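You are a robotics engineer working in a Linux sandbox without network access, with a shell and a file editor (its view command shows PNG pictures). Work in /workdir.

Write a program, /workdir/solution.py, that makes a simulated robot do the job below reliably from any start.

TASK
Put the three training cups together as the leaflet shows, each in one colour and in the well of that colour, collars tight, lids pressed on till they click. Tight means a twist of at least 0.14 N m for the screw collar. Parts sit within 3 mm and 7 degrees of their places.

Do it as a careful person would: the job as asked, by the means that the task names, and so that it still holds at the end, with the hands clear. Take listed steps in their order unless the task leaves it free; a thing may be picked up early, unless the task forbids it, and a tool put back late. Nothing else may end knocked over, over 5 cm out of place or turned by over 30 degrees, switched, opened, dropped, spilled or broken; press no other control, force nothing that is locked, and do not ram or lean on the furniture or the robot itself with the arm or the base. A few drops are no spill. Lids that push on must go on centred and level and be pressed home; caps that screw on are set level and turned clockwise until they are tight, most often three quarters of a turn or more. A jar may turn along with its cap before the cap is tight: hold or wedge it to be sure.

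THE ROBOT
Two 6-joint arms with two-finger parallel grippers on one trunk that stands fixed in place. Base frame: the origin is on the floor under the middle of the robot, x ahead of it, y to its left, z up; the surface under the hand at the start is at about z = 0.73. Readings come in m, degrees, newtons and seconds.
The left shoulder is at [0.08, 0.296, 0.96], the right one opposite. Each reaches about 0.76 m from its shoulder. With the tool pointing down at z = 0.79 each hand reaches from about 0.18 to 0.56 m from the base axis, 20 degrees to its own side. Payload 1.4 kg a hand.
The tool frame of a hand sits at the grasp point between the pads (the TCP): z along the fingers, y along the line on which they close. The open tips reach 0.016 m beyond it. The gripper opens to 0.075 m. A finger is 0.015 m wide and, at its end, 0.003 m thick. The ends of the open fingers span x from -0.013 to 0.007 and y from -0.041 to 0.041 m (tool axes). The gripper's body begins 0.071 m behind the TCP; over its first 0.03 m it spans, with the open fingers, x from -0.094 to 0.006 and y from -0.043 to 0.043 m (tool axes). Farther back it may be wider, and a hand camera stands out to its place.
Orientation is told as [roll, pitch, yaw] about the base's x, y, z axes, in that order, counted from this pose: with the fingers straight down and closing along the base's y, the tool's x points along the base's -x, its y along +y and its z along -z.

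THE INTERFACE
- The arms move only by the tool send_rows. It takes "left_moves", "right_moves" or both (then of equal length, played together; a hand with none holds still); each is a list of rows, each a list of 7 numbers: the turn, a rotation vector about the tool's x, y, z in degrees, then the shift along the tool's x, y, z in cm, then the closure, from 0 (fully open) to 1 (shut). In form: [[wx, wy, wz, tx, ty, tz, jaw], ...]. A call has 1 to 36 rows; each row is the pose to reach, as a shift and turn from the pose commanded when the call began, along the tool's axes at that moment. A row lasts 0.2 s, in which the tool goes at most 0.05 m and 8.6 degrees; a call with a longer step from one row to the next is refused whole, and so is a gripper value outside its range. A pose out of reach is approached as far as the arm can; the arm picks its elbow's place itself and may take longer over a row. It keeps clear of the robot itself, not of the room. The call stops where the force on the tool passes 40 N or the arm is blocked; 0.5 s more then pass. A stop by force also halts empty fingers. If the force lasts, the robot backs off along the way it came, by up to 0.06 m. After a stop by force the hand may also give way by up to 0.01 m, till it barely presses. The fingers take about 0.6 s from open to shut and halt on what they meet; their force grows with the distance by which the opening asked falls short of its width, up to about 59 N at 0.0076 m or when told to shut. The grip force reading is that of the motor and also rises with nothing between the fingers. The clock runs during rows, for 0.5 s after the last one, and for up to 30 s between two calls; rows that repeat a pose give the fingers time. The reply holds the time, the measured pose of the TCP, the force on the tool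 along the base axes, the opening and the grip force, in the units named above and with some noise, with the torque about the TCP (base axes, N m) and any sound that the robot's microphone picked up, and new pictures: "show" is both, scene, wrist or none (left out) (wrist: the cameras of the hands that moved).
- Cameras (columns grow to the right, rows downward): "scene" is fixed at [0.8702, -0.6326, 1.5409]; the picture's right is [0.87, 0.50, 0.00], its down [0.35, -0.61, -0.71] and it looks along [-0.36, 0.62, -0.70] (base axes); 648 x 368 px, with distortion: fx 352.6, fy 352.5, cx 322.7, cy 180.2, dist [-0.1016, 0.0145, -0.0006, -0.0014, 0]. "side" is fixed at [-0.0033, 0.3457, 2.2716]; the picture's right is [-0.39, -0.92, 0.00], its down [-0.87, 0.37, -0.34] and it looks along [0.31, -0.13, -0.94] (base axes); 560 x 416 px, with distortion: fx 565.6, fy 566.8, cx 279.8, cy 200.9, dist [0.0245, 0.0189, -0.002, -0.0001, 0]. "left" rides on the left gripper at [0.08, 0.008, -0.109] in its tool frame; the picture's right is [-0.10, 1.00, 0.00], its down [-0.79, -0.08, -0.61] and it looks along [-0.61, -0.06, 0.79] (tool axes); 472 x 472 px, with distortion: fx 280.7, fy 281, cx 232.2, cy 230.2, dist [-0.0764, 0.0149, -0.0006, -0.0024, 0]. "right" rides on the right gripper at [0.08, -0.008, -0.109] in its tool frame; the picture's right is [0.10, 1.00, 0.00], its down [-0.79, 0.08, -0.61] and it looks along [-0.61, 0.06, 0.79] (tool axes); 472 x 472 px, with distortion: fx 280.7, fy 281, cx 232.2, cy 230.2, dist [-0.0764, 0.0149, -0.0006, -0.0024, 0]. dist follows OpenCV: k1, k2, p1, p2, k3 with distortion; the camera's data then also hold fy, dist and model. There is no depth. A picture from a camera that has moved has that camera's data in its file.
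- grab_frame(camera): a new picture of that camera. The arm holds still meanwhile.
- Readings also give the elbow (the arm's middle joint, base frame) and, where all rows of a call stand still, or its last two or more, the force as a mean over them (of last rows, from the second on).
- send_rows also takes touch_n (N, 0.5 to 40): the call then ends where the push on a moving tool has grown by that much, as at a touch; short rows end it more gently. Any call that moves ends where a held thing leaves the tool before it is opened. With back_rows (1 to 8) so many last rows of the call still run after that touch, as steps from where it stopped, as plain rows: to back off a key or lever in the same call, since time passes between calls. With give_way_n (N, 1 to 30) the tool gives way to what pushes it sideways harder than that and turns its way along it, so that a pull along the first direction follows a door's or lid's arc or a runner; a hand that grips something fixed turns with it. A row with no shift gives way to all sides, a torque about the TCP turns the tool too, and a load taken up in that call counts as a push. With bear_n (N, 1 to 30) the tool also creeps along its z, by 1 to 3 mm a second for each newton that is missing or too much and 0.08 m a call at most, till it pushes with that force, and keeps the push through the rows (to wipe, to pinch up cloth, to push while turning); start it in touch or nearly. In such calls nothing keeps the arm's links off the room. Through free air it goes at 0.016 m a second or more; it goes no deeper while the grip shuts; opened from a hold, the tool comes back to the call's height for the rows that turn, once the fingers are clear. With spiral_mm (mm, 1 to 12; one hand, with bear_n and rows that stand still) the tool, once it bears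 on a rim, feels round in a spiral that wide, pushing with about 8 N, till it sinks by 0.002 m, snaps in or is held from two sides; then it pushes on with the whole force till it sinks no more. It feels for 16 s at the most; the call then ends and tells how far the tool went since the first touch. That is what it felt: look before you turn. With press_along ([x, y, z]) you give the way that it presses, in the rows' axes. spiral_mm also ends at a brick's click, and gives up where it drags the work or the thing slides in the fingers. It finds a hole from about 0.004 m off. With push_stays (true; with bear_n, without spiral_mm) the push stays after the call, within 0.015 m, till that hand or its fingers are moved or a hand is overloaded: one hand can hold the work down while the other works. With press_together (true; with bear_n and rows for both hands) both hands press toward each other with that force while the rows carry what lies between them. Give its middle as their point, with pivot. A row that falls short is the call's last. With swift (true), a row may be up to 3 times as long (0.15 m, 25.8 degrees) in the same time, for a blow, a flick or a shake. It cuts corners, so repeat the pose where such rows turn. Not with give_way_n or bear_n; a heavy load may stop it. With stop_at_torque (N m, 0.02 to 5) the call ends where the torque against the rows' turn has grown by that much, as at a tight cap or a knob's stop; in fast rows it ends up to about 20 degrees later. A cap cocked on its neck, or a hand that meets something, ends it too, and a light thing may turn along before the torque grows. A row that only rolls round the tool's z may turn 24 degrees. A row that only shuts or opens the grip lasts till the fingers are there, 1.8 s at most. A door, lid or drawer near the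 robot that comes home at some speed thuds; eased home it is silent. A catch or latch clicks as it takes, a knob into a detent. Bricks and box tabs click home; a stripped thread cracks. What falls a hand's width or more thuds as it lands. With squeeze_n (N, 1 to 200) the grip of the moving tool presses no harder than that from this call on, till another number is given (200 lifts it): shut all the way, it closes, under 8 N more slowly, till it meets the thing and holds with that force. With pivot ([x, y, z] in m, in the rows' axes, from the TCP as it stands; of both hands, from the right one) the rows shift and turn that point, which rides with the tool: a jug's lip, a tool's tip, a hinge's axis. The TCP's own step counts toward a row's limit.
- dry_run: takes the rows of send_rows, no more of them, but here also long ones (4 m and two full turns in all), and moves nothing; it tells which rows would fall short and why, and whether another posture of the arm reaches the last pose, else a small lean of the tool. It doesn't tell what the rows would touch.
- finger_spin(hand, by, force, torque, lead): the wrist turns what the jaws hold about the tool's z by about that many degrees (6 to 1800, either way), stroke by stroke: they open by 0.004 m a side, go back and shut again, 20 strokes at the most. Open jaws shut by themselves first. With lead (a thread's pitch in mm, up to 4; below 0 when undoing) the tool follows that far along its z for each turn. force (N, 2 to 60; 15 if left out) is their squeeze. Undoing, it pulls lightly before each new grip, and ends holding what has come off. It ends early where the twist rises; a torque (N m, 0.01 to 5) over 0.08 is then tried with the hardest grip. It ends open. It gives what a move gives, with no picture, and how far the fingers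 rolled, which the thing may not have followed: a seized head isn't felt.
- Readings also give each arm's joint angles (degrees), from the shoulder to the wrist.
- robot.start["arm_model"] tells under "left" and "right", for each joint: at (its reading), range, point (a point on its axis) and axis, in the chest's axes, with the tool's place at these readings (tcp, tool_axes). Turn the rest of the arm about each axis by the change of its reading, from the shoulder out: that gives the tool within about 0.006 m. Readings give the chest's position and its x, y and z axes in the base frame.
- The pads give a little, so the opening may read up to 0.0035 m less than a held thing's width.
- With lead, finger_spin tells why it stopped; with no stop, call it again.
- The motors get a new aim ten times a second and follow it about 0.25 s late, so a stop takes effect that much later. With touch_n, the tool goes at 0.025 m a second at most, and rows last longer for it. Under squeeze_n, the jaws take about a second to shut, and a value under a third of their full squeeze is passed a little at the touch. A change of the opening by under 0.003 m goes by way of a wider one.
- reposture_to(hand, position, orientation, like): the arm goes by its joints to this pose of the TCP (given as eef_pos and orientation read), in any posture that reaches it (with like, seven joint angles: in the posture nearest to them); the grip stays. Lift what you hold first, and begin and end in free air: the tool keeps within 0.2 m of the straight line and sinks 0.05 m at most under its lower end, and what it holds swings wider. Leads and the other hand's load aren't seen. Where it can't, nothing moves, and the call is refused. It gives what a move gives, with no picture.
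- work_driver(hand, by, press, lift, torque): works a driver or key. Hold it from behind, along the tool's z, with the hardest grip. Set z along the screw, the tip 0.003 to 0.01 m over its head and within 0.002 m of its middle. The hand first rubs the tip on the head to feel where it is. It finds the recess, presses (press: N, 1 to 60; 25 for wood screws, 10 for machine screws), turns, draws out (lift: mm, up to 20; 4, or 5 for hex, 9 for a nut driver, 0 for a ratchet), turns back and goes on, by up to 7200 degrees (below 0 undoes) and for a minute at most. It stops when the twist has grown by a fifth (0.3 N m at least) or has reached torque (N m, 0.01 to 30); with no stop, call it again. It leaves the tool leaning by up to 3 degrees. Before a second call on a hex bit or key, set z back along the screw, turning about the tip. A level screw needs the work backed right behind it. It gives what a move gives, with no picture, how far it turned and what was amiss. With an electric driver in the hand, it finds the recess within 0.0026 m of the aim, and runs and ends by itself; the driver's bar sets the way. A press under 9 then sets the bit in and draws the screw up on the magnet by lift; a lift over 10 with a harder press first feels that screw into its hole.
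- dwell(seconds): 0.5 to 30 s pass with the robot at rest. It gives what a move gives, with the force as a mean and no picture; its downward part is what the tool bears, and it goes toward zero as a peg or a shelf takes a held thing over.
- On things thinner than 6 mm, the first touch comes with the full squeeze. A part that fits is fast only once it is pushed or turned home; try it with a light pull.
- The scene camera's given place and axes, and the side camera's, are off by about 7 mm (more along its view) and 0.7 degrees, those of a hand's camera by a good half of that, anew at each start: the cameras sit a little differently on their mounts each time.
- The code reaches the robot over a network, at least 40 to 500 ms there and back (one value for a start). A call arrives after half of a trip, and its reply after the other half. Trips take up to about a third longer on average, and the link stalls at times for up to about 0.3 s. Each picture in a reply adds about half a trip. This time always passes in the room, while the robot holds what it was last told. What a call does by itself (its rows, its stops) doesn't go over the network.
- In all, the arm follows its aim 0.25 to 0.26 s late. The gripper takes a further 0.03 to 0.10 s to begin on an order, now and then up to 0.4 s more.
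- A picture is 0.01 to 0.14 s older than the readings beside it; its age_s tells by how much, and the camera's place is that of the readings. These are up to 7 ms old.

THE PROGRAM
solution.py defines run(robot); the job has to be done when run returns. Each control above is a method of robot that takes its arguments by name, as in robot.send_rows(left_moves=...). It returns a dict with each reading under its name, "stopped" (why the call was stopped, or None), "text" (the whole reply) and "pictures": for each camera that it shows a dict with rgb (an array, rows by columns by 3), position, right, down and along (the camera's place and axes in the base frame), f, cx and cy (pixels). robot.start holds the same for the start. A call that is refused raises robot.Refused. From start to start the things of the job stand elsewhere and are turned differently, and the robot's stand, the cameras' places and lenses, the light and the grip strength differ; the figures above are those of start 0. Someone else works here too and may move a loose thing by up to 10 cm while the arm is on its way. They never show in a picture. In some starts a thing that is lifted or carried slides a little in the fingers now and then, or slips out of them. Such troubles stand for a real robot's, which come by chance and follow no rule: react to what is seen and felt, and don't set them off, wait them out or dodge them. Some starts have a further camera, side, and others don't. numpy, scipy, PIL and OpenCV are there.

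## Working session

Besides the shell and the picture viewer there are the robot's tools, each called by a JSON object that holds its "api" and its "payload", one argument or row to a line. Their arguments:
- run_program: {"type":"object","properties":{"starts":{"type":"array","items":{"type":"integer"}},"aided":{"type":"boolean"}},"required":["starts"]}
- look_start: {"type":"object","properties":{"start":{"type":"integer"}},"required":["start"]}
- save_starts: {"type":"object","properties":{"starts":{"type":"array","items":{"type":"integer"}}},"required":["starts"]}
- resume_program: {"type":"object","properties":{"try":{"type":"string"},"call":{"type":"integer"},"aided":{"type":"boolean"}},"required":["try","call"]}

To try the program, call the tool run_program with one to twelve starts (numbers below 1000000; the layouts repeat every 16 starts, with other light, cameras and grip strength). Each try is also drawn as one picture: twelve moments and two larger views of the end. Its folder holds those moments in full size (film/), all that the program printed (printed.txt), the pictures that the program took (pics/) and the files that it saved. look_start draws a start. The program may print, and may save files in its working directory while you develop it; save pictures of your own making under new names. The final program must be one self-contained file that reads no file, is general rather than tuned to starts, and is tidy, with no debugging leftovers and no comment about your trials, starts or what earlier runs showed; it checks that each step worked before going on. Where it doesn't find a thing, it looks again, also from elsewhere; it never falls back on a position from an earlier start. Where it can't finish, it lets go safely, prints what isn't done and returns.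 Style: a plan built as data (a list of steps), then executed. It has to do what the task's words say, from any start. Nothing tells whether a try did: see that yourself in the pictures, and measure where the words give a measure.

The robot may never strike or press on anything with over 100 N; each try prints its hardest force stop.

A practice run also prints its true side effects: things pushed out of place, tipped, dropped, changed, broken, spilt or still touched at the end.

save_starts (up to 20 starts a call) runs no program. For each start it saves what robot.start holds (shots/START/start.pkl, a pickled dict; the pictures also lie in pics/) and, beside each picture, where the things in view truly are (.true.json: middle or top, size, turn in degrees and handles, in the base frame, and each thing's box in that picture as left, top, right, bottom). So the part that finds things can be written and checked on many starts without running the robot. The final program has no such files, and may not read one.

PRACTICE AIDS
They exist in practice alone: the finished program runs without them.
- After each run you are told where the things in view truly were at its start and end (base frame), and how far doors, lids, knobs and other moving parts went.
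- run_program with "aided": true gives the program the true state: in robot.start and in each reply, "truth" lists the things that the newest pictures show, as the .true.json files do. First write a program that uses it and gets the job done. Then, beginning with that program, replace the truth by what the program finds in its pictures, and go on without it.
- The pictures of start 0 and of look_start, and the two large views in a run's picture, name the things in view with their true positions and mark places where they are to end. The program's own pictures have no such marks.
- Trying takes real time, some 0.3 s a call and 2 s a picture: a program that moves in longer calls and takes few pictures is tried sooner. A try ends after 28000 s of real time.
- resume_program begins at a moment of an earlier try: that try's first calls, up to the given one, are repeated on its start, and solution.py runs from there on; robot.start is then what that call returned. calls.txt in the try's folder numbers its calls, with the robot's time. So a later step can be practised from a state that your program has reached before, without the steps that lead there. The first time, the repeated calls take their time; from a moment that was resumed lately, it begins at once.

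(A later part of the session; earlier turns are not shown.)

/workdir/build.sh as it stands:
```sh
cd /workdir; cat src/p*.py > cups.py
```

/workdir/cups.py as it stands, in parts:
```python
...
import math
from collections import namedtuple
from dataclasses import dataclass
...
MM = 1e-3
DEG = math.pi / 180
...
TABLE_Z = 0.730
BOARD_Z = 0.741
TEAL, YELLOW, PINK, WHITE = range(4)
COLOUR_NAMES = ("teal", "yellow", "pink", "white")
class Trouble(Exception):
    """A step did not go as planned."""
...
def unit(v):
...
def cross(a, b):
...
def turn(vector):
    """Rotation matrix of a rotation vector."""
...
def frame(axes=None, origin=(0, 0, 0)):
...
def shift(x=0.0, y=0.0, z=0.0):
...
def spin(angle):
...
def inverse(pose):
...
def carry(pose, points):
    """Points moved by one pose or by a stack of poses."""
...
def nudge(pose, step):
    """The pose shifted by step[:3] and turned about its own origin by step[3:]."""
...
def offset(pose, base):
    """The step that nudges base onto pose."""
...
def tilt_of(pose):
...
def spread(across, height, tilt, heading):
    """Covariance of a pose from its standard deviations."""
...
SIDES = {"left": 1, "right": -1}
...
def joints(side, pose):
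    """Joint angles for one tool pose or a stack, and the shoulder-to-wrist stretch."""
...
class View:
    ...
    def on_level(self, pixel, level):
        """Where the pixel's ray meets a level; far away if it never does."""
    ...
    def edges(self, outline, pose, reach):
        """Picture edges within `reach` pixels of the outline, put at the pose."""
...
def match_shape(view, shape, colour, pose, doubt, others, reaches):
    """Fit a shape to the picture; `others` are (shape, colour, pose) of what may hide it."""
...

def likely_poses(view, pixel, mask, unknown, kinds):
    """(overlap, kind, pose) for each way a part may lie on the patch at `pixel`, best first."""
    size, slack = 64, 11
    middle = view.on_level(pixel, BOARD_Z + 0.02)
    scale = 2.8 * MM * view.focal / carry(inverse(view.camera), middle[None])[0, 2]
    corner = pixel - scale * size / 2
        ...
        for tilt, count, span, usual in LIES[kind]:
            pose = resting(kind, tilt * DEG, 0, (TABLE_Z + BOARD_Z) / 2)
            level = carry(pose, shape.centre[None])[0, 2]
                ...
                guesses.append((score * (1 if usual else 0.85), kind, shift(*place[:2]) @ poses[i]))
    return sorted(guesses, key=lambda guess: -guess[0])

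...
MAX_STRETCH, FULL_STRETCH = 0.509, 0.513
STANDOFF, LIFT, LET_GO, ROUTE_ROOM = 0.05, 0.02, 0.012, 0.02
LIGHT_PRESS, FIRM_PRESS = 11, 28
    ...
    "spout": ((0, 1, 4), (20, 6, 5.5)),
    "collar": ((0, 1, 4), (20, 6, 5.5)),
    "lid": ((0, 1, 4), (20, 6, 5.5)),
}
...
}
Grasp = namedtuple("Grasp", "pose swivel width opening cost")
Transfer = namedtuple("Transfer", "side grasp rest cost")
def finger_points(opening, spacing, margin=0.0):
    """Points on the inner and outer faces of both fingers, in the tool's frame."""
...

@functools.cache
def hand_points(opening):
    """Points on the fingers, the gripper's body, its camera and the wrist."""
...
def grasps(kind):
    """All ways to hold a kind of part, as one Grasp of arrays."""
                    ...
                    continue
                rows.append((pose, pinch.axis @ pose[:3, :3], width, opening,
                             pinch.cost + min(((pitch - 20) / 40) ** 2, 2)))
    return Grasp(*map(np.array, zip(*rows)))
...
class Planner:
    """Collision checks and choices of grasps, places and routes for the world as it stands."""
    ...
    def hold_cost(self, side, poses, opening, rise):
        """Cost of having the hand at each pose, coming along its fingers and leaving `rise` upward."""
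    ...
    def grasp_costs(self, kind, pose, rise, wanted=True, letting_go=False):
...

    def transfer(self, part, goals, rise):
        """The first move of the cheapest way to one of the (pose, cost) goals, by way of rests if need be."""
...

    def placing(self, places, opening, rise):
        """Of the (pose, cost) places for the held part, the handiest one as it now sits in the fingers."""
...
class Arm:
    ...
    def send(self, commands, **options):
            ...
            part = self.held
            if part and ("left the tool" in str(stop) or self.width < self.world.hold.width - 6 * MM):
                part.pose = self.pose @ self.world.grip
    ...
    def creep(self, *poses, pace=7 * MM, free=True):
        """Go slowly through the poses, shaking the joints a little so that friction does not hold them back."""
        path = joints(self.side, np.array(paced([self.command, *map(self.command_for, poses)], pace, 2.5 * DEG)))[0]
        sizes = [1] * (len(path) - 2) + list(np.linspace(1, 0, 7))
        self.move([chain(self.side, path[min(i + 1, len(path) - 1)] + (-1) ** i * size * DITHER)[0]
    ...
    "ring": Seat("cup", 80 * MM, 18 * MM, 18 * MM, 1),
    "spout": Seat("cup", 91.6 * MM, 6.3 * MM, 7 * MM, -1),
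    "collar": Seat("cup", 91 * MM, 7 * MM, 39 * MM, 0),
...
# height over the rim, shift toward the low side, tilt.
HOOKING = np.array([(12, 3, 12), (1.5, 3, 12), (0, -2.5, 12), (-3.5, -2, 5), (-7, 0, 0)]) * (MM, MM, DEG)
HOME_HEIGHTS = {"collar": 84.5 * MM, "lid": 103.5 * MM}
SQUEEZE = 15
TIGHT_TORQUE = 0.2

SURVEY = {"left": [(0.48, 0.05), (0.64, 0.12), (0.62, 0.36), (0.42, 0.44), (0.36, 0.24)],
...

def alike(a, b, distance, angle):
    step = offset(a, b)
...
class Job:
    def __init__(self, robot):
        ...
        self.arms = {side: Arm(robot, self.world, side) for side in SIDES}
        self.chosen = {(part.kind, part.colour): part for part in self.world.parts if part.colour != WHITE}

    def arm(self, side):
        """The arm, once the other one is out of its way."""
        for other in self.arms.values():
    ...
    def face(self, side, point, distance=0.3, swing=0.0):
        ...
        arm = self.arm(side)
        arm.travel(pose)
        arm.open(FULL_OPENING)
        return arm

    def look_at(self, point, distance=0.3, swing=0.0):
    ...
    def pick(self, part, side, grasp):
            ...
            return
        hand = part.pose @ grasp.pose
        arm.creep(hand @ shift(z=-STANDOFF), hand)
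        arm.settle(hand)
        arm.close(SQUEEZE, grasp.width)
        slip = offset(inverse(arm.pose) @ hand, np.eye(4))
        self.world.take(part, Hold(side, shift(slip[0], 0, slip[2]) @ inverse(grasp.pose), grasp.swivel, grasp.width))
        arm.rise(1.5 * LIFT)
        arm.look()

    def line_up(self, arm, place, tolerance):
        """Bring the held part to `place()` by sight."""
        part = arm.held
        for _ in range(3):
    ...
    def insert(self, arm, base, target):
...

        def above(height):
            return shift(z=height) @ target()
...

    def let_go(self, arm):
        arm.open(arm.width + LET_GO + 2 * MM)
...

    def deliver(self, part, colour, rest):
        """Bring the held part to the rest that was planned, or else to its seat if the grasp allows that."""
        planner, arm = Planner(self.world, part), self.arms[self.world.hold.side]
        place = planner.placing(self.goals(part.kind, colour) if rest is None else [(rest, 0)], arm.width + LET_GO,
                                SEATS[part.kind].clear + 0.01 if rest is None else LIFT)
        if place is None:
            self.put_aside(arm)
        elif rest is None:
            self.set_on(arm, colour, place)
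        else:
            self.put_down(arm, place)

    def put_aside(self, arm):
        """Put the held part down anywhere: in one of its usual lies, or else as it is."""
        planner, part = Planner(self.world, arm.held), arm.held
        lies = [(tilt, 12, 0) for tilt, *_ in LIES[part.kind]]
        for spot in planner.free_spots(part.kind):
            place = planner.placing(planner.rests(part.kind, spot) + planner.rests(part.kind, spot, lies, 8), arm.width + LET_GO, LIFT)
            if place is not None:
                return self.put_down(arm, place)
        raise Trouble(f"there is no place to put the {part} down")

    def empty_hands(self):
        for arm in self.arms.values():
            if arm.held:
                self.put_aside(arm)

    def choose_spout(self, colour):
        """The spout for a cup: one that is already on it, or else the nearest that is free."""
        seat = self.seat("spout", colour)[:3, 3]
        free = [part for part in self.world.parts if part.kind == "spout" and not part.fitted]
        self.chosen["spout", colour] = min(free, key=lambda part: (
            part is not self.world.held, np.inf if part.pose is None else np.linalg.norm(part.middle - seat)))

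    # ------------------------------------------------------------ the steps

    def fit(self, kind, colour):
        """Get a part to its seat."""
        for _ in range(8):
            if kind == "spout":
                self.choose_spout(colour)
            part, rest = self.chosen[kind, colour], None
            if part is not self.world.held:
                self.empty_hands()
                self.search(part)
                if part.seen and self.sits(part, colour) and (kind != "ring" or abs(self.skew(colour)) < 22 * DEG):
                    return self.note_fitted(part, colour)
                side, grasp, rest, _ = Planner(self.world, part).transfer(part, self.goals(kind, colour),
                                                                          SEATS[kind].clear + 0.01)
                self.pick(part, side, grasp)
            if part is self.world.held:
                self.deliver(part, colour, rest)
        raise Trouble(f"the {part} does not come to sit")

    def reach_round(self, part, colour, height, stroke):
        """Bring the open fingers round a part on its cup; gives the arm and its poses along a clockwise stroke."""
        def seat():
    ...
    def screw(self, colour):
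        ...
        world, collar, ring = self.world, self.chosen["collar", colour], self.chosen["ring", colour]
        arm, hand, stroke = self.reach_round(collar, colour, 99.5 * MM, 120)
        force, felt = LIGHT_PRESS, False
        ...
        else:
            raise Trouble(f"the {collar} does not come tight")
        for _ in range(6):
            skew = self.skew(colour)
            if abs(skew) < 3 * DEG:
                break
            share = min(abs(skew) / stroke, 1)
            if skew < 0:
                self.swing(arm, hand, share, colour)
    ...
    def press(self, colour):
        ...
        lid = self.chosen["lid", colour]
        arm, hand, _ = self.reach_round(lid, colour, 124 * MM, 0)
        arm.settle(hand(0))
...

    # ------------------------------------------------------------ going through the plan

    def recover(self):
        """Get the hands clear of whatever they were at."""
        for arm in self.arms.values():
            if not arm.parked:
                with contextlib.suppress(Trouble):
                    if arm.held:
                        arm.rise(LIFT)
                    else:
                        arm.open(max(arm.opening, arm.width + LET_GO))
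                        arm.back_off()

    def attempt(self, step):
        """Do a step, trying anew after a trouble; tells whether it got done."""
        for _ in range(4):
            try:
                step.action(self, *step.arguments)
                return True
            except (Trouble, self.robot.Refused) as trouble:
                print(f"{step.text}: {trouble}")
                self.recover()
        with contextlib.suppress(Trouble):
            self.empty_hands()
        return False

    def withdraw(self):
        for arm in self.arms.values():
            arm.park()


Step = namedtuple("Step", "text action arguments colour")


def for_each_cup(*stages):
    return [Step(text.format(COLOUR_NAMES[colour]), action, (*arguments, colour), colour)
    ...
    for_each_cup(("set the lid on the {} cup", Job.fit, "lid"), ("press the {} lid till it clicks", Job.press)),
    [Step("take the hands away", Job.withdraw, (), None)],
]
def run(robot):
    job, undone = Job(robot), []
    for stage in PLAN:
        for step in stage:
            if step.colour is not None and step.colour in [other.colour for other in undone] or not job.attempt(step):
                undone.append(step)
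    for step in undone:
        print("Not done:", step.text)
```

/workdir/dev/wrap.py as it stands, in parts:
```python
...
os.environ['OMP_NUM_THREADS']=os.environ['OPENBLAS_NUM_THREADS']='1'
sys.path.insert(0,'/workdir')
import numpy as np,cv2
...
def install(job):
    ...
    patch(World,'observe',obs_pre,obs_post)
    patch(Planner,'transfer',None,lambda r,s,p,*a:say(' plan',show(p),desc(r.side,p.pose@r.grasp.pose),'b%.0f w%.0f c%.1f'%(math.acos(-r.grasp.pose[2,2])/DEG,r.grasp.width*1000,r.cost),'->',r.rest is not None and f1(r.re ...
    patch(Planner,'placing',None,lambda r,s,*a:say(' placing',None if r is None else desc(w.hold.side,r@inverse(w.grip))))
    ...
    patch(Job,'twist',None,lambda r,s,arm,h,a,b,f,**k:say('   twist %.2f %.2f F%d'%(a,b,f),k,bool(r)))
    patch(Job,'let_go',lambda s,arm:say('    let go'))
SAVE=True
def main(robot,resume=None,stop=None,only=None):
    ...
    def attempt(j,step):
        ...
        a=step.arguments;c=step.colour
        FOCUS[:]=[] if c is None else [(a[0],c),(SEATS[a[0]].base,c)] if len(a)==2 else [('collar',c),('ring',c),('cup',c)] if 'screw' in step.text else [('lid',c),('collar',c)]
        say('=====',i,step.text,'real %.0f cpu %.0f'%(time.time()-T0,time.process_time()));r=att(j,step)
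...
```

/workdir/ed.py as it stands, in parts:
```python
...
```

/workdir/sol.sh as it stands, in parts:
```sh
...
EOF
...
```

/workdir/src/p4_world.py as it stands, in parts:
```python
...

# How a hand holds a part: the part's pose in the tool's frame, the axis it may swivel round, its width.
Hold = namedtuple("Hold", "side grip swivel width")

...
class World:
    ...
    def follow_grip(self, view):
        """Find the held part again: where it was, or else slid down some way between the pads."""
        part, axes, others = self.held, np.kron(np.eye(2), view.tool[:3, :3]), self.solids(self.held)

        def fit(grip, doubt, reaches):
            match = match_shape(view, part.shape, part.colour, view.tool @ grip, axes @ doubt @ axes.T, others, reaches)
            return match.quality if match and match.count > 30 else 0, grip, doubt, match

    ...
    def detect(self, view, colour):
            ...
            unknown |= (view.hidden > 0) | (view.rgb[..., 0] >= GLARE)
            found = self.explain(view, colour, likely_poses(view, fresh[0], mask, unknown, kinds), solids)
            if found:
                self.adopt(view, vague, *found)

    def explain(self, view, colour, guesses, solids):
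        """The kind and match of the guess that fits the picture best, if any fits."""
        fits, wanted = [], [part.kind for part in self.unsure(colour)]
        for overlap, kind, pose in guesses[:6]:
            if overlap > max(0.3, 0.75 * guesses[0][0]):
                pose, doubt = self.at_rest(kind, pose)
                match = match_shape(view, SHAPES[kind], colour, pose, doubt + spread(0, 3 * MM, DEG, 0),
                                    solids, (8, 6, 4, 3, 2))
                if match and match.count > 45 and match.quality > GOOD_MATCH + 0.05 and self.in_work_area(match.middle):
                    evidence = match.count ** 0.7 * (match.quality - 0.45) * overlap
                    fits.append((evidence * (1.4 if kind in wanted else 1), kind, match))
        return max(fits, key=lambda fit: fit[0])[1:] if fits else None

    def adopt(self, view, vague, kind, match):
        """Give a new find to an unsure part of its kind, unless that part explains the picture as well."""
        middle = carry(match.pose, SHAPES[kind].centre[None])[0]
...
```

```bash
cd /workdir; cp -r src src_ctx6; cat > /tmp/e1.py <<'EOF'
import sys; sys.path.insert(0,'/workdir')
from ed import *
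# ---- vision / world
sub(V,'def likely_poses(view, pixel, mask, unknown, kinds):\n    """(overlap, kind, pose) for each way a part may lie on the patch at `pixel`, best first."""',
 'def likely_poses(view, pixel, mask, unknown, kinds, support):\n    """(overlap, kind, pose) for each way a part may lie on the patch at `pixel`, at the support\'s height."""')
sub(V,'middle = view.on_level(pixel, BOARD_Z + 0.02)\n    scale','middle = view.on_level(pixel, support + 0.025)\n    scale')
sub(V,'pose = resting(kind, tilt * DEG, 0, (TABLE_Z + BOARD_Z) / 2)','pose = resting(kind, tilt * DEG, 0, support)')
sub(V,'    return sorted(guesses, key=lambda guess: -guess[0])','    return guesses')
sub(W,'return match.quality if match and match.count > 30 else 0, grip, doubt, match',
      'return match.quality if match and match.count > least else 0, grip, doubt, match')
sub(W,'''np.kron(np.eye(2), view.tool[:3, :3]), self.solids(self.held)
''','''np.kron(np.eye(2), view.tool[:3, :3]), self.solids(self.held)
        least = 55 if part.kind == "ring" else 30
''')
sub(W,'''            found = self.explain(view, colour, likely_poses(view, fresh[0], mask, unknown, kinds), solids)
            if found:
                self.adopt(view, vague, *found)
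''','''            fits = [fit for support in self.supports(view, fresh[0])
                    for fit in self.explain(view, colour, likely_poses(view, fresh[0], mask, unknown, kinds, support), solids)]
            if fits:
                self.adopt(view, vague, *max(fits, key=lambda fit: fit[0])[1:])

    def supports(self, view, pixel):
        """Heights of what a part seen at the pixel may lie on: the table, the holder or a cup."""
        levels = {(TABLE_Z + BOARD_Z) / 2}
        for part in self.loose() * self.surveyed:
            if part is self.holder or part.fitted and part.kind in ("cup", "collar"):
                cloud = carry(part.pose, part.shape.cloud)
                top = round(cloud[:, 2].max(), 2)
                if np.linalg.norm((cloud - view.on_level(pixel, top + 0.015))[:, :2], axis=1).min() < 0.03:
                    levels.add(top)
        return levels
''')
between(W,'    def explain(self','    def adopt(self','''    def explain(self, view, colour, guesses, solids):
        """(evidence, kind, match) for each of the better guesses that fits the picture's edges."""
        fits, wanted = [], [part.kind for part in self.unsure(colour)]
        guesses = sorted(guesses, key=lambda guess: -guess[0])
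        for overlap, kind, pose in guesses[:6]:
            if overlap > max(0.3, 0.75 * guesses[0][0]):
                pose, doubt = self.at_rest(kind, pose)
                match = match_shape(view, SHAPES[kind], colour, pose, doubt + spread(0, 3 * MM, DEG, 0),
                                    solids, (8, 6, 4, 3, 2))
                if match and match.count > 45 and match.quality > GOOD_MATCH + 0.05 and self.in_work_area(match.middle):
                    evidence = match.count ** 0.7 * (match.quality - 0.45) * overlap
                    fits.append((evidence * (1.4 if kind in wanted else 1), kind, match))
        return fits

''')
sub(W,'''Hold = namedtuple("Hold", "side grip swivel width")''','''Hold = namedtuple("Hold", "side grip swivel width taken_from")''')
sub(W,'''# How a hand holds a part: the part's pose in the tool's frame, the axis it may swivel round, its width.''',
'''# How a hand holds a part: its pose in the tool's frame, the axis it may swivel round, its width, its pose before.''')
# ---- planning
sub(P,'0.05, 0.02, 0.012, 0.02','0.05, 0.02, 0.012, 0.027')
sub(P,'''    "collar": ((0, 1, 4), (20, 6, 5.5)),
    "lid": ((0, 1, 4), (20, 6, 5.5)),''','''    "collar": ((0, 1, 4), (20, 6, 5.5), (90, 8, 12)),
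    "lid": ((0, 1, 4), (20, 6, 5.5), (90, 8, 12)),''')
sub(P,'Grasp = namedtuple("Grasp", "pose swivel width opening cost")','Grasp = namedtuple("Grasp", "pose swivel width opening cost blind")')
sub(P,'''                rows.append((pose, pinch.axis @ pose[:3, :3], width, opening,
                             pinch.cost + min(((pitch - 20) / 40) ** 2, 2)))''','''                hidden_by_fingers = width < 0.01 and abs(inverse(pose)[1, 3]) < 0.03
                rows.append((pose, pinch.axis @ pose[:3, :3], width, opening,
                             pinch.cost + min(((pitch - 20) / 40) ** 2, 2), hidden_by_fingers))''')
between(P,'    def transfer(self','    def placing(self','''    def can_take(self, part):
        return np.isfinite(self.grasp_costs(part.kind, part.pose, LIFT).min())

    def transfer(self, part, goals, rise):
        """The first move of the cheapest way to one of the (pose, cost) goals, by way of rests if need be."""
        kind = part.kind
        taking = self.grasp_costs(kind, part.pose, LIFT)
        start = taking.min(2)
        usable = np.isfinite(start).any(0)
        if not usable.any():
            return None

        def tables(wanted):
            return [(pose, cost, self.grasp_costs(kind, pose, rise, wanted, True).min(2) + 7 * grasps(kind).blind)
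                    for pose, cost in goals]

        def totals(places):
            return np.array([start + table + cost for _, cost, table in places])

        places = tables(usable)
        if totals(places).min() > 6:
            ends, rests = tables(True), []
            useful = usable | np.isfinite([table for _, _, table in ends]).any((0, 1))
            spots = self.free_spots(kind)
            for wanted, spot in [(useful, spot) for spot in spots] + [(True, spot) for spot in spots[:2]]:
                rests += [(pose, cost, self.grasp_costs(kind, pose, LIFT, wanted).min(2))
                          for pose, cost in self.rests(kind, spot)]
                for _ in range(3):
                    onward = np.min([table + cost for _, cost, table in places[len(ends):] + ends], 0)
                    places = ends + [(pose, cost + (table + onward).min(), table) for pose, cost, table in rests]
                if totals(places).min() < (13 if wanted is useful else np.inf):
                    break
        costs = totals(places)
        if not np.isfinite(costs.min()):
            return None
        place, arm, key = np.unravel_index(costs.argmin(), costs.shape)
        grasp = Grasp(*(column[key] for column in grasps(kind)))
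        grasp = grasp._replace(pose=symmetries(kind)[taking[arm, key].argmin()] @ grasp.pose)
        return Transfer(list(SIDES)[arm], grasp, places[place][0] if place >= len(goals) else None, costs.min())

    def slanted(self, part, count=50000):
        """For a part in a tight or far place: a pinch that is askew on it, to which it turns as the fingers close."""
        options, turns, chance = grasps(part.kind), symmetries(part.kind), np.random.default_rng(0)
        for slant in (12, 12, 25, 25, *[35] * 8):
            keys = chance.integers(len(options.cost), size=count)
            round_axis, across, askew = chance.uniform(-DEG, DEG, (3, count, 1))
            swivels, twists = options.swivel[keys], np.tile(np.eye(4), (count, 1, 1))
            twists[:, :3, :3] = Rotation.from_rotvec(8 * round_axis * swivels + 3 * across * (0, 1, 0)
                                                     + slant * askew * cross(swivels, (0, 1, 0))).as_matrix()
            poses = turns[chance.integers(len(turns), size=count)] @ options.pose[keys] @ at_pads(twists)
            costs = np.zeros((len(SIDES), count))
            for opening in np.unique(options.opening):
                some = options.opening[keys] == opening
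                costs[:, some] = [self.hold_cost(side, part.pose @ poses[some], opening, LIFT) for side in SIDES]
            costs += slant * np.abs(askew.T) / (15 * DEG)
            for i in np.argsort(costs.min(0))[:np.isfinite(costs).any(0).sum()]:
                grasp = Grasp(*(column[keys[i]] for column in options))._replace(pose=poses[i], swivel=swivels[i] @ twists[i, :3, :3])
                if not part.shape.contains(*carry(poses[i], finger_points(grasp.opening, 3 * MM, MM)).T).any():
                    return Transfer(list(SIDES)[costs[:, i].argmin()], grasp, None, costs[:, i].min())
        raise Trouble(f"there is no way to take the {part} from where it lies")

''')
sub(P,'''@functools.cache
def symmetries(kind):''','''def at_pads(turns):
    """The turns of the tool, taken about the point where the pads meet a part."""
    return shift(z=8 * MM) @ turns @ shift(z=-8 * MM)


@functools.cache
def symmetries(kind):''')
# ---- execution
sub(X,'''            if part and ("left the tool" in str(stop) or self.width < self.world.hold.width - 6 * MM):''',
'''            if part and (self.width < 1.5 * MM or self.reply[self.side + "_grip_force"] < 4):''')
sub(X,'''        path = joints(self.side, np.array(paced([self.command, *map(self.command_for, poses)], pace, 2.5 * DEG)))[0]
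''','''        corners = [self.command, *map(self.command_for, poses)]
        rows = [row for leg in zip(corners, corners[1:]) for row in paced(leg, pace, 2.5 * DEG)]
        path = joints(self.side, np.array(rows))[0]
''')
sub(X,'"spout": Seat("cup", 91.6 * MM, 6.3 * MM, 7 * MM, -1)','"spout": Seat("cup", 91.8 * MM, 6 * MM, 7 * MM, -1)')
sub(X,'[(12, 3, 12), (1.5, 3, 12), (0, -2.5, 12), (-3.5, -2, 5), (-7, 0, 0)]','[(12, 3, 12), (-1.5, 3, 12), (-2.5, -2.5, 12), (-4.5, -2, 5), (-7, 0, 0)]')
sub(X,'''SQUEEZE = 15
''','''SQUEEZE = 15
TRIES_IN_A_ROW, TRIES_IN_ALL = 3, 9
''')
sub(X,'''if part.colour != WHITE}

    def arm(''','''if part.colour != WHITE}
        self.tries = Counter()

    def arm(''')
sub(G,'from collections import namedtuple','from collections import Counter, namedtuple')
between(X,'        hand = part.pose @ grasp.pose\n        arm.creep','    def line_up(','''        hand = part.pose @ grasp.pose
        arm.creep(hand @ shift(z=-STANDOFF), hand)
        arm.settle(hand)
        arm.close(SQUEEZE, grasp.width)
        slip = offset(inverse(arm.pose) @ hand, np.eye(4))
        square = frame(turn(math.asin(grasp.swivel[1]) * unit(cross((0, 1, 0), grasp.swivel))))
        grip = shift(slip[0], 0, slip[2]) @ at_pads(square) @ inverse(grasp.pose)
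        self.world.take(part, Hold(side, grip, square[:3, :3] @ grasp.swivel, grasp.width, part.pose))
        arm.rise(clear_height(part))
        arm.look()

''')
sub(X,'''def alike(a, b''','''def clear_height(part):
    """How far a part has to be lifted to be clear of its seat, or of its neighbours on the table."""
    return max(SEATS[part.kind].clear + 0.01, 0.03)


def alike(a, b''')
between(X,'        def above(height):','    def let_go(','''        def above(height, ahead=0.0):
            return shift(x=ahead, z=height) @ target()

        def way(low_side, ahead):
            """The poses from just over the rim to well inside it."""
            if not low_side:
                return [above(height, ahead) for height in (seat.entry + 7 * MM, max(seat.entry - 7 * MM, -MM))]
            return [nudge(above(seat.entry + height, ahead), np.array([0, seat.hook * aside, 0, -tilt, 0, 0]) * low_side)
                    for height, aside, tilt in HOOKING]

        def sinks(*places):
            arm.creep(*map(hand, places), pace=2.5 * MM, free=False)
            return (arm.pose @ world.grip)[2, 3] - places[-1][2, 3] < 4 * MM

        planner = Planner(world, part, base)
        costs = {low_side: planner.hold_cost(arm.side, hand(way(low_side, 0)[2])[None], arm.width, 0.01)[0]
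                 for low_side in (1, -1) if seat.hook}
        low_sides = [low_side for low_side in sorted(costs, key=costs.get) if np.isfinite(costs[low_side])] or [0]
        arm.travel(hand(shift(z=seat.clear - seat.entry + 0.014) @ way(low_sides[0], 0)[0]))
        arm.look()
        if seat.clear > seat.entry + 0.01:
            self.line_up(arm, lambda: above(seat.clear + 7 * MM), 3 * MM)
        for ahead, low_side in zip((0, -1.5 * MM, 1.5 * MM, 0), low_sides * 4):
            self.line_up(arm, lambda: way(low_side, ahead)[0], 1.8 * MM)
            if sinks(*way(low_side, ahead)[1:]) and (seat.entry < 0.01 or sinks(above(-MM))):
                return
            arm.creep(hand(above(seat.entry + 9 * MM)))
            world.jostle([base], spread(0.7 * MM, 0, 0, 0))
        raise Trouble(f"the {part} would not go on")

''')
between(X,'    def deliver(self','    def choose_spout(','''    def deliver(self, part, colour, rest):
        """Bring the held part to the rest that was planned, or else to its seat if the grasp allows that."""
        planner, arm = Planner(self.world, part), self.arms[self.world.hold.side]
        if rest is None:
            place = planner.placing(self.goals(part.kind, colour), arm.width + LET_GO, clear_height(part))
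        else:
            place = planner.placing([(rest, 0)], arm.width + LET_GO, LIFT)
        if place is None:
            self.put_aside(arm)
        elif rest is None:
            self.set_on(arm, colour, place)
        else:
            self.put_down(arm, place)

    def put_aside(self, arm, keep_clear=None):
        """Put the held part down anywhere: in one of its usual lies, or else as it lay before."""
        planner, part = Planner(self.world, arm.held), arm.held
        lies = [(tilt, 12, 0 if usual else 6) for tilt, _, _, usual in LIES[part.kind]]
        for spot in planner.free_spots(part.kind):
            if keep_clear is None or np.linalg.norm(spot - keep_clear.middle) > 0.15:
                places = planner.rests(part.kind, spot) + planner.rests(part.kind, spot, lies, 12)
                place = planner.placing(places, arm.width + LET_GO, LIFT)
                if place is not None:
                    return self.put_down(arm, place)
        self.put_down(arm, self.world.hold.taken_from)

    def make_room(self, part):
        """Move a neighbour away that keeps the hands from the part; tells whether there was one."""
        world = self.world
        for other in sorted(world.loose(), key=lambda other: np.linalg.norm(other.middle - part.middle))[1:5]:
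            if other is not world.holder and not other.fitted and Planner(world, part, other).can_take(part):
                planner = Planner(world, other)
                rests = [rest for spot in planner.free_spots(other.kind)[:2] for rest in planner.rests(other.kind, spot)]
                transfer = planner.transfer(other, rests, LIFT)
                if transfer:
                    self.pick(other, transfer.side, transfer.grasp)
                    if other is world.held:
                        self.put_aside(self.arms[transfer.side], part)
                    return True
        return False

    def empty_hands(self):
        for arm in self.arms.values():
            if arm.held:
                self.put_aside(arm)

''')
between(X,'    def fit(self','    def reach_round(','''    def fit(self, kind, colour):
        """Get a part to its seat."""
        self.empty_hands()
        for _ in range(8):
            if kind == "spout":
                self.choose_spout(colour)
            part = self.chosen[kind, colour]
            self.search(part)
            if part.seen and self.sits(part, colour) and (kind != "ring" or abs(self.skew(colour)) < 22 * DEG):
                return self.note_fitted(part, colour)
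            planner = Planner(self.world, part)
            transfer = planner.transfer(part, self.goals(kind, colour), clear_height(part))
            if transfer or planner.can_take(part) or not self.make_room(part):
                side, grasp, rest, _ = transfer or planner.slanted(part)
                self.pick(part, side, grasp)
                if part is self.world.held:
                    self.deliver(part, colour, rest)
        raise Trouble(f"the {part} does not come to sit")

''')
sub(X,'''        self.chosen["spout", colour] = min(free, key=lambda part: (
            part is not self.world.held, np.inf if part.pose is None else np.linalg.norm(part.middle - seat)))''',
'''        self.chosen["spout", colour] = min(free, key=lambda part: np.inf if part.pose is None else
                                           np.linalg.norm(part.middle - seat))''')
sub(X,'''            raise Trouble(f"the {collar} does not come tight")
        for _ in range(6):
''','''            raise Trouble(f"the {collar} does not come tight")
        self.square_up(arm, hand, stroke, colour)

    def square_up(self, arm, hand, stroke, colour):
        """Turn the whole cup by its collar until the handles lie across the holder, and leave it."""
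        for _ in range(6):
''')
sub(X,'''    # ------------------------------------------------------------ going through the plan
''','''    def check(self, colour):
        """Look the finished cup over, and set its handles straight if they were brushed."""
        ring, collar, lid = (self.chosen[kind, colour] for kind in ("ring", "collar", "lid"))
        self.world.jostle([ring], spread(0, 0, 0, 5 * DEG))
        self.look_at(collar.middle, 0.24)
        if abs(self.skew(colour)) > 4 * DEG:
            self.square_up(*self.reach_round(collar, colour, COLLAR_GRIP, 120), colour)
        if abs(self.skew(colour)) > 6 * DEG or not self.sits(lid, colour):
            raise Trouble(f"the {COLOUR_NAMES[colour]} cup is not as it should be")

    # ------------------------------------------------------------ going through the plan
''')
sub(X,'self.reach_round(collar, colour, 99.5 * MM, 120)','self.reach_round(collar, colour, COLLAR_GRIP, 120)')
sub(X,'self.reach_round(lid, colour, 124 * MM, 0)','self.reach_round(lid, colour, LID_GRIP, 0)')
sub(X,'SQUEEZE = 15\n','COLLAR_GRIP, LID_GRIP = 99.5 * MM, 124 * MM\nSQUEEZE = 15\n')
between(X,'    def recover(self','    def withdraw(','''    def recover(self):
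        """Get the hands empty and clear of whatever they were at."""
        for arm in self.arms.values():
            with contextlib.suppress(Trouble, self.robot.Refused):
                if arm.held:
                    arm.rise(clear_height(arm.held))
                    self.put_aside(arm)
                elif not arm.parked:
                    arm.open(max(arm.opening, arm.width + LET_GO))
                    arm.back_off()

    def attempt(self, step):
        """Do a step, trying anew after a trouble; tells whether it got done."""
        for _ in range(min(TRIES_IN_A_ROW, TRIES_IN_ALL - self.tries[step])):
            self.tries[step] += 1
            try:
                step.action(self, *step.arguments)
                return True
            except (Trouble, self.robot.Refused) as trouble:
                print(f"{step.text}: {trouble}")
                self.recover()
        return False

    def work_through(self, steps):
        """Do the steps in order, but none on a cup that is held up; gives those that are left."""
        left = []
        for step in steps:
            held_up = step.colour is not None and step.colour in [other.colour for other in left]
            if held_up or not self.attempt(step):
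                left.append(step)
        return left

''')
sub(X,'''    def withdraw(self):
''','''    def withdraw(self):
        self.empty_hands()
''')
sub(X,'''    [Step("take the hands away"''','''    for_each_cup(("check the {} cup", Job.check)),
    [Step("take the hands away"''')
between(X,'    for stage in PLAN:','    for step in undone:','''    for stage in PLAN:
        undone = job.work_through(undone + stage)
''')
EOF
python3 /tmp/e1.py; sed -i "s/patch(Planner,'transfer',None,lambda r,s,p,\*a:say(' plan',show(p),/for nm in ('transfer','slanted'): patch(Planner,nm,None,lambda r,s,p,*a,nm=nm:say(' NOPLAN',show(p)) if r is None else say(' plan',nm[0],show(p),/" dev/wrap.py
sed -i "s/    patch(Job,'let_go',lambda s,arm:say('    let go'))/&\n    patch(Job,'make_room',None,lambda r,s,p:say('PRINT make_room',p,r));patch(Job,'put_aside',lambda s,*a:say('PRINT put aside',s.world.held))/; s/if 'screw' in step.text else \[('lid',c),('collar',c)\]/if 'screw' in step.text else [('lid',c),('collar',c)]+[('ring',c)]*('check' in step.text)/" dev/wrap.py; sh sol.sh ""; grep -n "nm" dev/wrap.py | head
```

```text
63:    for nm in ('transfer','slanted'): patch(Planner,nm,None,lambda r,s,p,*a,nm=nm:say(' NOPLAN',show(p)) if r is None else say(' plan',nm[0],show(p),desc(r.side,p.pose@r.grasp.pose),'b%.0f w%.0f c%.1f'%(math.acos(-r.grasp.pose[2,2])/DEG,r.grasp.width*1000,r.cost),'->',r.rest is not None and f1(r.rest[:3,3])))
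```

```bash
cd /workdir; cat > /tmp/e2.py <<'EOF'
import sys; sys.path.insert(0,'/workdir')
from ed import *
sub(X,'''        """Get a part to its seat."""
        self.empty_hands()
''','''        """Get a part to its seat."""
''')
sub(X,'''    def withdraw(self):
        self.empty_hands()
''','''    def withdraw(self):
''')
sub(X,'''            try:
                step.action(''','''            try:
                self.empty_hands()
                step.action(''')
sub(X,'''        arm.travel(pose)
        arm.open(FULL_OPENING)
''','''        arm.travel(pose)
        if not arm.held:
            arm.open(FULL_OPENING)
''')
EOF
python3 /tmp/e2.py; sh sol.sh ""; cat > s12.py <<'EOF'
from s9 import *
t0=time.time()
for s in sys.argv[1].split(','):
    w=survey(s);print('==',s,int(s)%16);T0=time.time()
    for p in w.parts[1:]:
        if p.pose is None: continue
        c=(p.index-1)%3;seat=w.well(c)@shift(z=SEAT[p.kind])
        goals=[(seat@spin(a*DEG),0 if abs(a-90)<20 else 4) for a in range(0,180,15)] if p.kind=='ring' else [(seat,0)]
        for n in range(4):
            t0=time.time();pl=Planner(w,p);tr=pl.transfer(p,goals,clear_height(p));sl=''
            if tr is None:
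                ct=pl.can_take(p);sl='SLANT ct%d'%ct
                nb=[str(o) for o in sorted(w.loose(),key=lambda o:np.linalg.norm(o.middle-p.middle))[1:5] if o is not w.holder and not o.fitted and Planner(w,p,o).can_take(p)]
                sl+=str(nb)
                try: tr=pl.slanted(p)
                except Trouble as e: print('  FAIL',sl,e,np.round(p.pose[:3,3],3),round(tilt_of(p.pose)/DEG));break
            side,g,place,cost=tr
            done=place is None
            if cost>5 or n or sl: print('  ',sl,p,np.round(p.pose[:3,3],3),'t%.0f'%(tilt_of(p.pose)/DEG),desc(side,p.pose@g.pose),'b%.0f'%(math.acos(-g.pose[2,2])/DEG),'w%.0f'%(g.width*1000),'c%.1f'%cost,'sl%.0f'%(math.asin(g.swivel[1])/DEG),'blind'*int(g.blind),'goal' if done else np.round(place[:3,3],2),'%.1fs'%(time.time()-t0))
            if not done: p.pose=place if p.kind in('ring','cup') else shift(*place[:2,3],w.ground(place[:3,3]))
            if done: break
        p.pose=seat@spin(math.pi/2);p.fitted=True
EOF
export OMP_NUM_THREADS=1 OPENBLAS_NUM_THREADS=1; (python3 s12.py 17,20,21,23,24 > o1.txt 2>&1 &  python3 s12.py 25,26,28,29,30 > o2.txt 2>&1; wait); cat o1.txt o2.txt | cut -c1-190
```

```text
== 17 1
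    yellow cup [0.375 0.346 0.758] t91 l q[ 45  88 -10] d0.339 lean15 b105 w52 c9.0 sl0  [ 0.29 -0.05  0.76] 0.9s
    yellow cup [ 0.29  -0.049  0.756] t90 r q[ 72 100 -28] d0.476 lean20 b70 w52 c1.8 sl0  goal 0.1s
== 20 4
    pink ring [0.695 0.088 0.758] t71 l q[ 38  94 -25] d0.516 lean42 b90 w4 c20.4 sl0 blind [0.31 0.28 0.76] 8.5s
    pink ring [0.311 0.281 0.755] t65 r q[52 96 99] d0.499 lean14 b60 w8 c9.3 sl0  goal 6.0s
== 21 5
== 23 7
   SLANT ct0[] pink ring [0.65  0.074 0.796] t0 l q[17 96  9] d0.479 lean43 b43 w56 c1.8 sl-2  goal 1.2s
== 24 8
    teal cup [0.376 0.409 0.755] t90 l q[  7  85 -32] d0.237 lean15 b75 w52 c8.9 sl0  [ 0.33 -0.23  0.76] 0.9s
    teal cup [ 0.33  -0.229  0.756] t90 r q[ 63 117 -37] d0.407 lean40 b50 w52 c0.9 sl0  goal 0.2s
== 25 9
== 26 10
   SLANT ct0[] teal ring [ 0.659 -0.047  0.767] t64 l q[-2 91 41] d0.481 lean56 b88 w4 c0.8 sl8 blind goal 1.8s
  FAIL SLANT ct0[] there is no way to take the pink ring from where it lies [0.577 0.145 0.767] 65
== 28 12
   SLANT ct0[] spout [ 0.692 -0.01   0.737] t21 r q[ 11 100  25] d0.508 lean54 b75 w16 c3.3 sl12  goal 0.6s
== 29 13
   SLANT ct0[] pink ring [0.566 0.087 0.767] t64 l q[ 46 117   6] d0.494 lean34 b71 w4 c4.5 sl32 blind goal 12.3s
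== 30 14
    teal ring [ 0.708 -0.012  0.79 ] t10 r q[  7  81 -15] d0.486 lean49 b54 w8 c9.8 sl0 blind goal 4.9s
   SLANT ct0['pink collar'] teal collar [ 0.736 -0.123  0.74 ] t24 r q[21 83 -5] d0.516 lean52 b74 w52 c3.8 sl-7  goal 1.8s
```

```bash
cd /workdir; export OMP_NUM_THREADS=1 OPENBLAS_NUM_THREADS=1; python3 tv.py 26,29; python3 - <<'EOF'
from s9 import *
w=survey('26')
for p in w.parts: print(p,np.round(p.pose[:3,3],3),round(tilt_of(p.pose)/DEG),np.round(p.pose[:3,2],2),p.trust)
print(np.round([p[:3,3] for p in w.pegs()],3))
EOF
python3 tr.py 10 2>/dev/null | head -20
```

```text
holder [0.512 0.138 0.741] 0 [0. 0. 1.] 0.8935936556657604
teal cup [0.69  0.27  0.741] 0 [0.01 0.01 1.  ] 0.840264914417466
yellow cup [0.394 0.181 0.73 ] 0 [-0.  0.  1.] 0.8639973420613454
pink cup [0.41  0.321 0.73 ] 0 [-0.  0.  1.] 0.8654283052813687
teal ring [ 0.659 -0.047  0.767] 64 [-0.16 -0.88  0.44] 0.911790747765212
yellow ring [0.62  0.451 0.796] 0 [-0.01 -0.    1.  ] 0.905987819532977
pink ring [0.577 0.145 0.767] 65 [-0.86 -0.28  0.43] 0.8271764869077374
spout [ 0.415 -0.006  0.73 ] 0 [-0. -0.  1.] 0.9217467751043082
spout [ 0.612 -0.107  0.741] 0 [-0.  0.  1.] 0.8441442315065103
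spout [ 0.405 -0.101  0.73 ] 0 [-0.  0.  1.] 0.9249040040746163
teal collar [ 0.566 -0.221  0.741] 0 [0. 0. 1.] 0.9265988448183883
yellow collar [ 0.616 -0.313  0.736] 14 [-0.01 -0.24  0.97] 0.883508805974605
pink collar [ 0.513 -0.07   0.741] 0 [0. 0. 1.] 0.8418490802813259
teal lid [ 0.531 -0.319  0.732] 10 [ 0.08 -0.16  0.98] 0.8712559833747223
yellow lid [ 0.414 -0.214  0.73 ] 0 [-0.  0.  1.] 0.9124322320716979
pink lid [ 0.674 -0.23   0.741] 0 [-0.  0.  1.] 0.9460193428845667
[[0.657 0.047 0.741]
 [0.658 0.137 0.741]
 [0.658 0.227 0.741]]
== 0 [0.3197, 0.232, 1.013] [0.2985, -0.4017, 0.9621] [0.0, 0.0, 0.9599] [1.0, -0.0004, 0.0] ['scene', 'side'] [ 0.8702 -0.6326  1.5409]
   cup holder     (0.455 0.040 0.754 y-90 t0)
   cup lid        (0.595 -0.383 0.758 y44 t0) (0.558 -0.097 0.758 y89 t0) (0.515 -0.182 0.758 y-132 t0)
   drinking spout (0.367 -0.252 0.749 y122 t0) (0.346 -0.110 0.749 y-109 t0) (0.379 -0.382 0.754 y-5 t25)
   handle ring    (0.656 -0.068 0.764 y-144 t7) (0.578 0.271 0.770 y-17 t0) (0.342 0.166 0.759 y-153 t0)
   screw collar   (0.688 -0.251 0.750 y-44 t18) (0.685 -0.344 0.751 y-126 t20) (0.484 -0.358 0.753 y65 t0)
   training cup   (0.405 0.454 0.790 y-77 t0) (0.343 0.296 0.779 y71 t0) (0.532 0.405 0.790 y134 t0)
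== 1 [0.3143, 0.1033, 0.9651] [0.2945, -0.1569, 1.0294] [-0.0, -0.0001, 0.9599] [1.0, -0.0004, 0.0] ['scene', 'side'] [ 0.8407 -0.7781  1.476 ]
   cup holder     (0.455 -0.010 0.754 y-90 t0)
   cup lid        (0.630 -0.226 0.758 y-67 t0) (0.425 -0.461 0.753 y-90 t15) (0.350 -0.297 0.747 y108 t0)
   drinking spout (0.343 -0.125 0.749 y169 t0) (0.656 -0.147 0.760 y121 t0) (0.480 -0.203 0.760 y-140 t0)
   handle ring    (0.590 0.176 0.770 y-114 t0) (0.600 0.080 0.771 y-90 t0) (0.651 -0.036 0.770 y-19 t0)
   screw collar   (0.515 -0.430 0.753 y9 t0) (0.612 -0.470 0.742 y-19 t0) (0.432 -0.310 0.753 y-117 t0)
   training cup   (0.493 0.282 0.790 y-143 t0) (0.318 0.346 0.756 y-90 t90) (0.593 0.275 0.790 y-137 t0)
== 2 [0.3356, 0.2077, 0.9662] [0.2951, -0.4097, 0.9636] [-0.0002, 0.0001, 0.9601] [1.0, 0.0, 0.0] ['scene', 'side'] [ 0.7417 -0.6332  1.6653]
   cup holder     (0.455 0.040 0.754 y-90 t0)
   cup lid        (0.696 -0.359 0.753 y-53 t15) (0.350 -0.271 0.747 y-20 t0) (0.552 -0.263 0.758 y93 t0)
   drinking spout (0.474 -0.263 0.760 y121 t0) (0.464 -0.423 0.749 y-101 t0) (0.664 -0.276 0.760 y-131 t0)
   handle ring    (0.683 -0.169 0.764 y74 t7) (0.591 0.216 0.770 y104 t0) (0.600 0.040 0.771 y-90 t0)
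   screw collar   (0.357 -0.082 0.742 y150 t0) (0.382 -0.380 0.749 y-135 t15) (0.556 -0.424 0.742 y96 t0)
```

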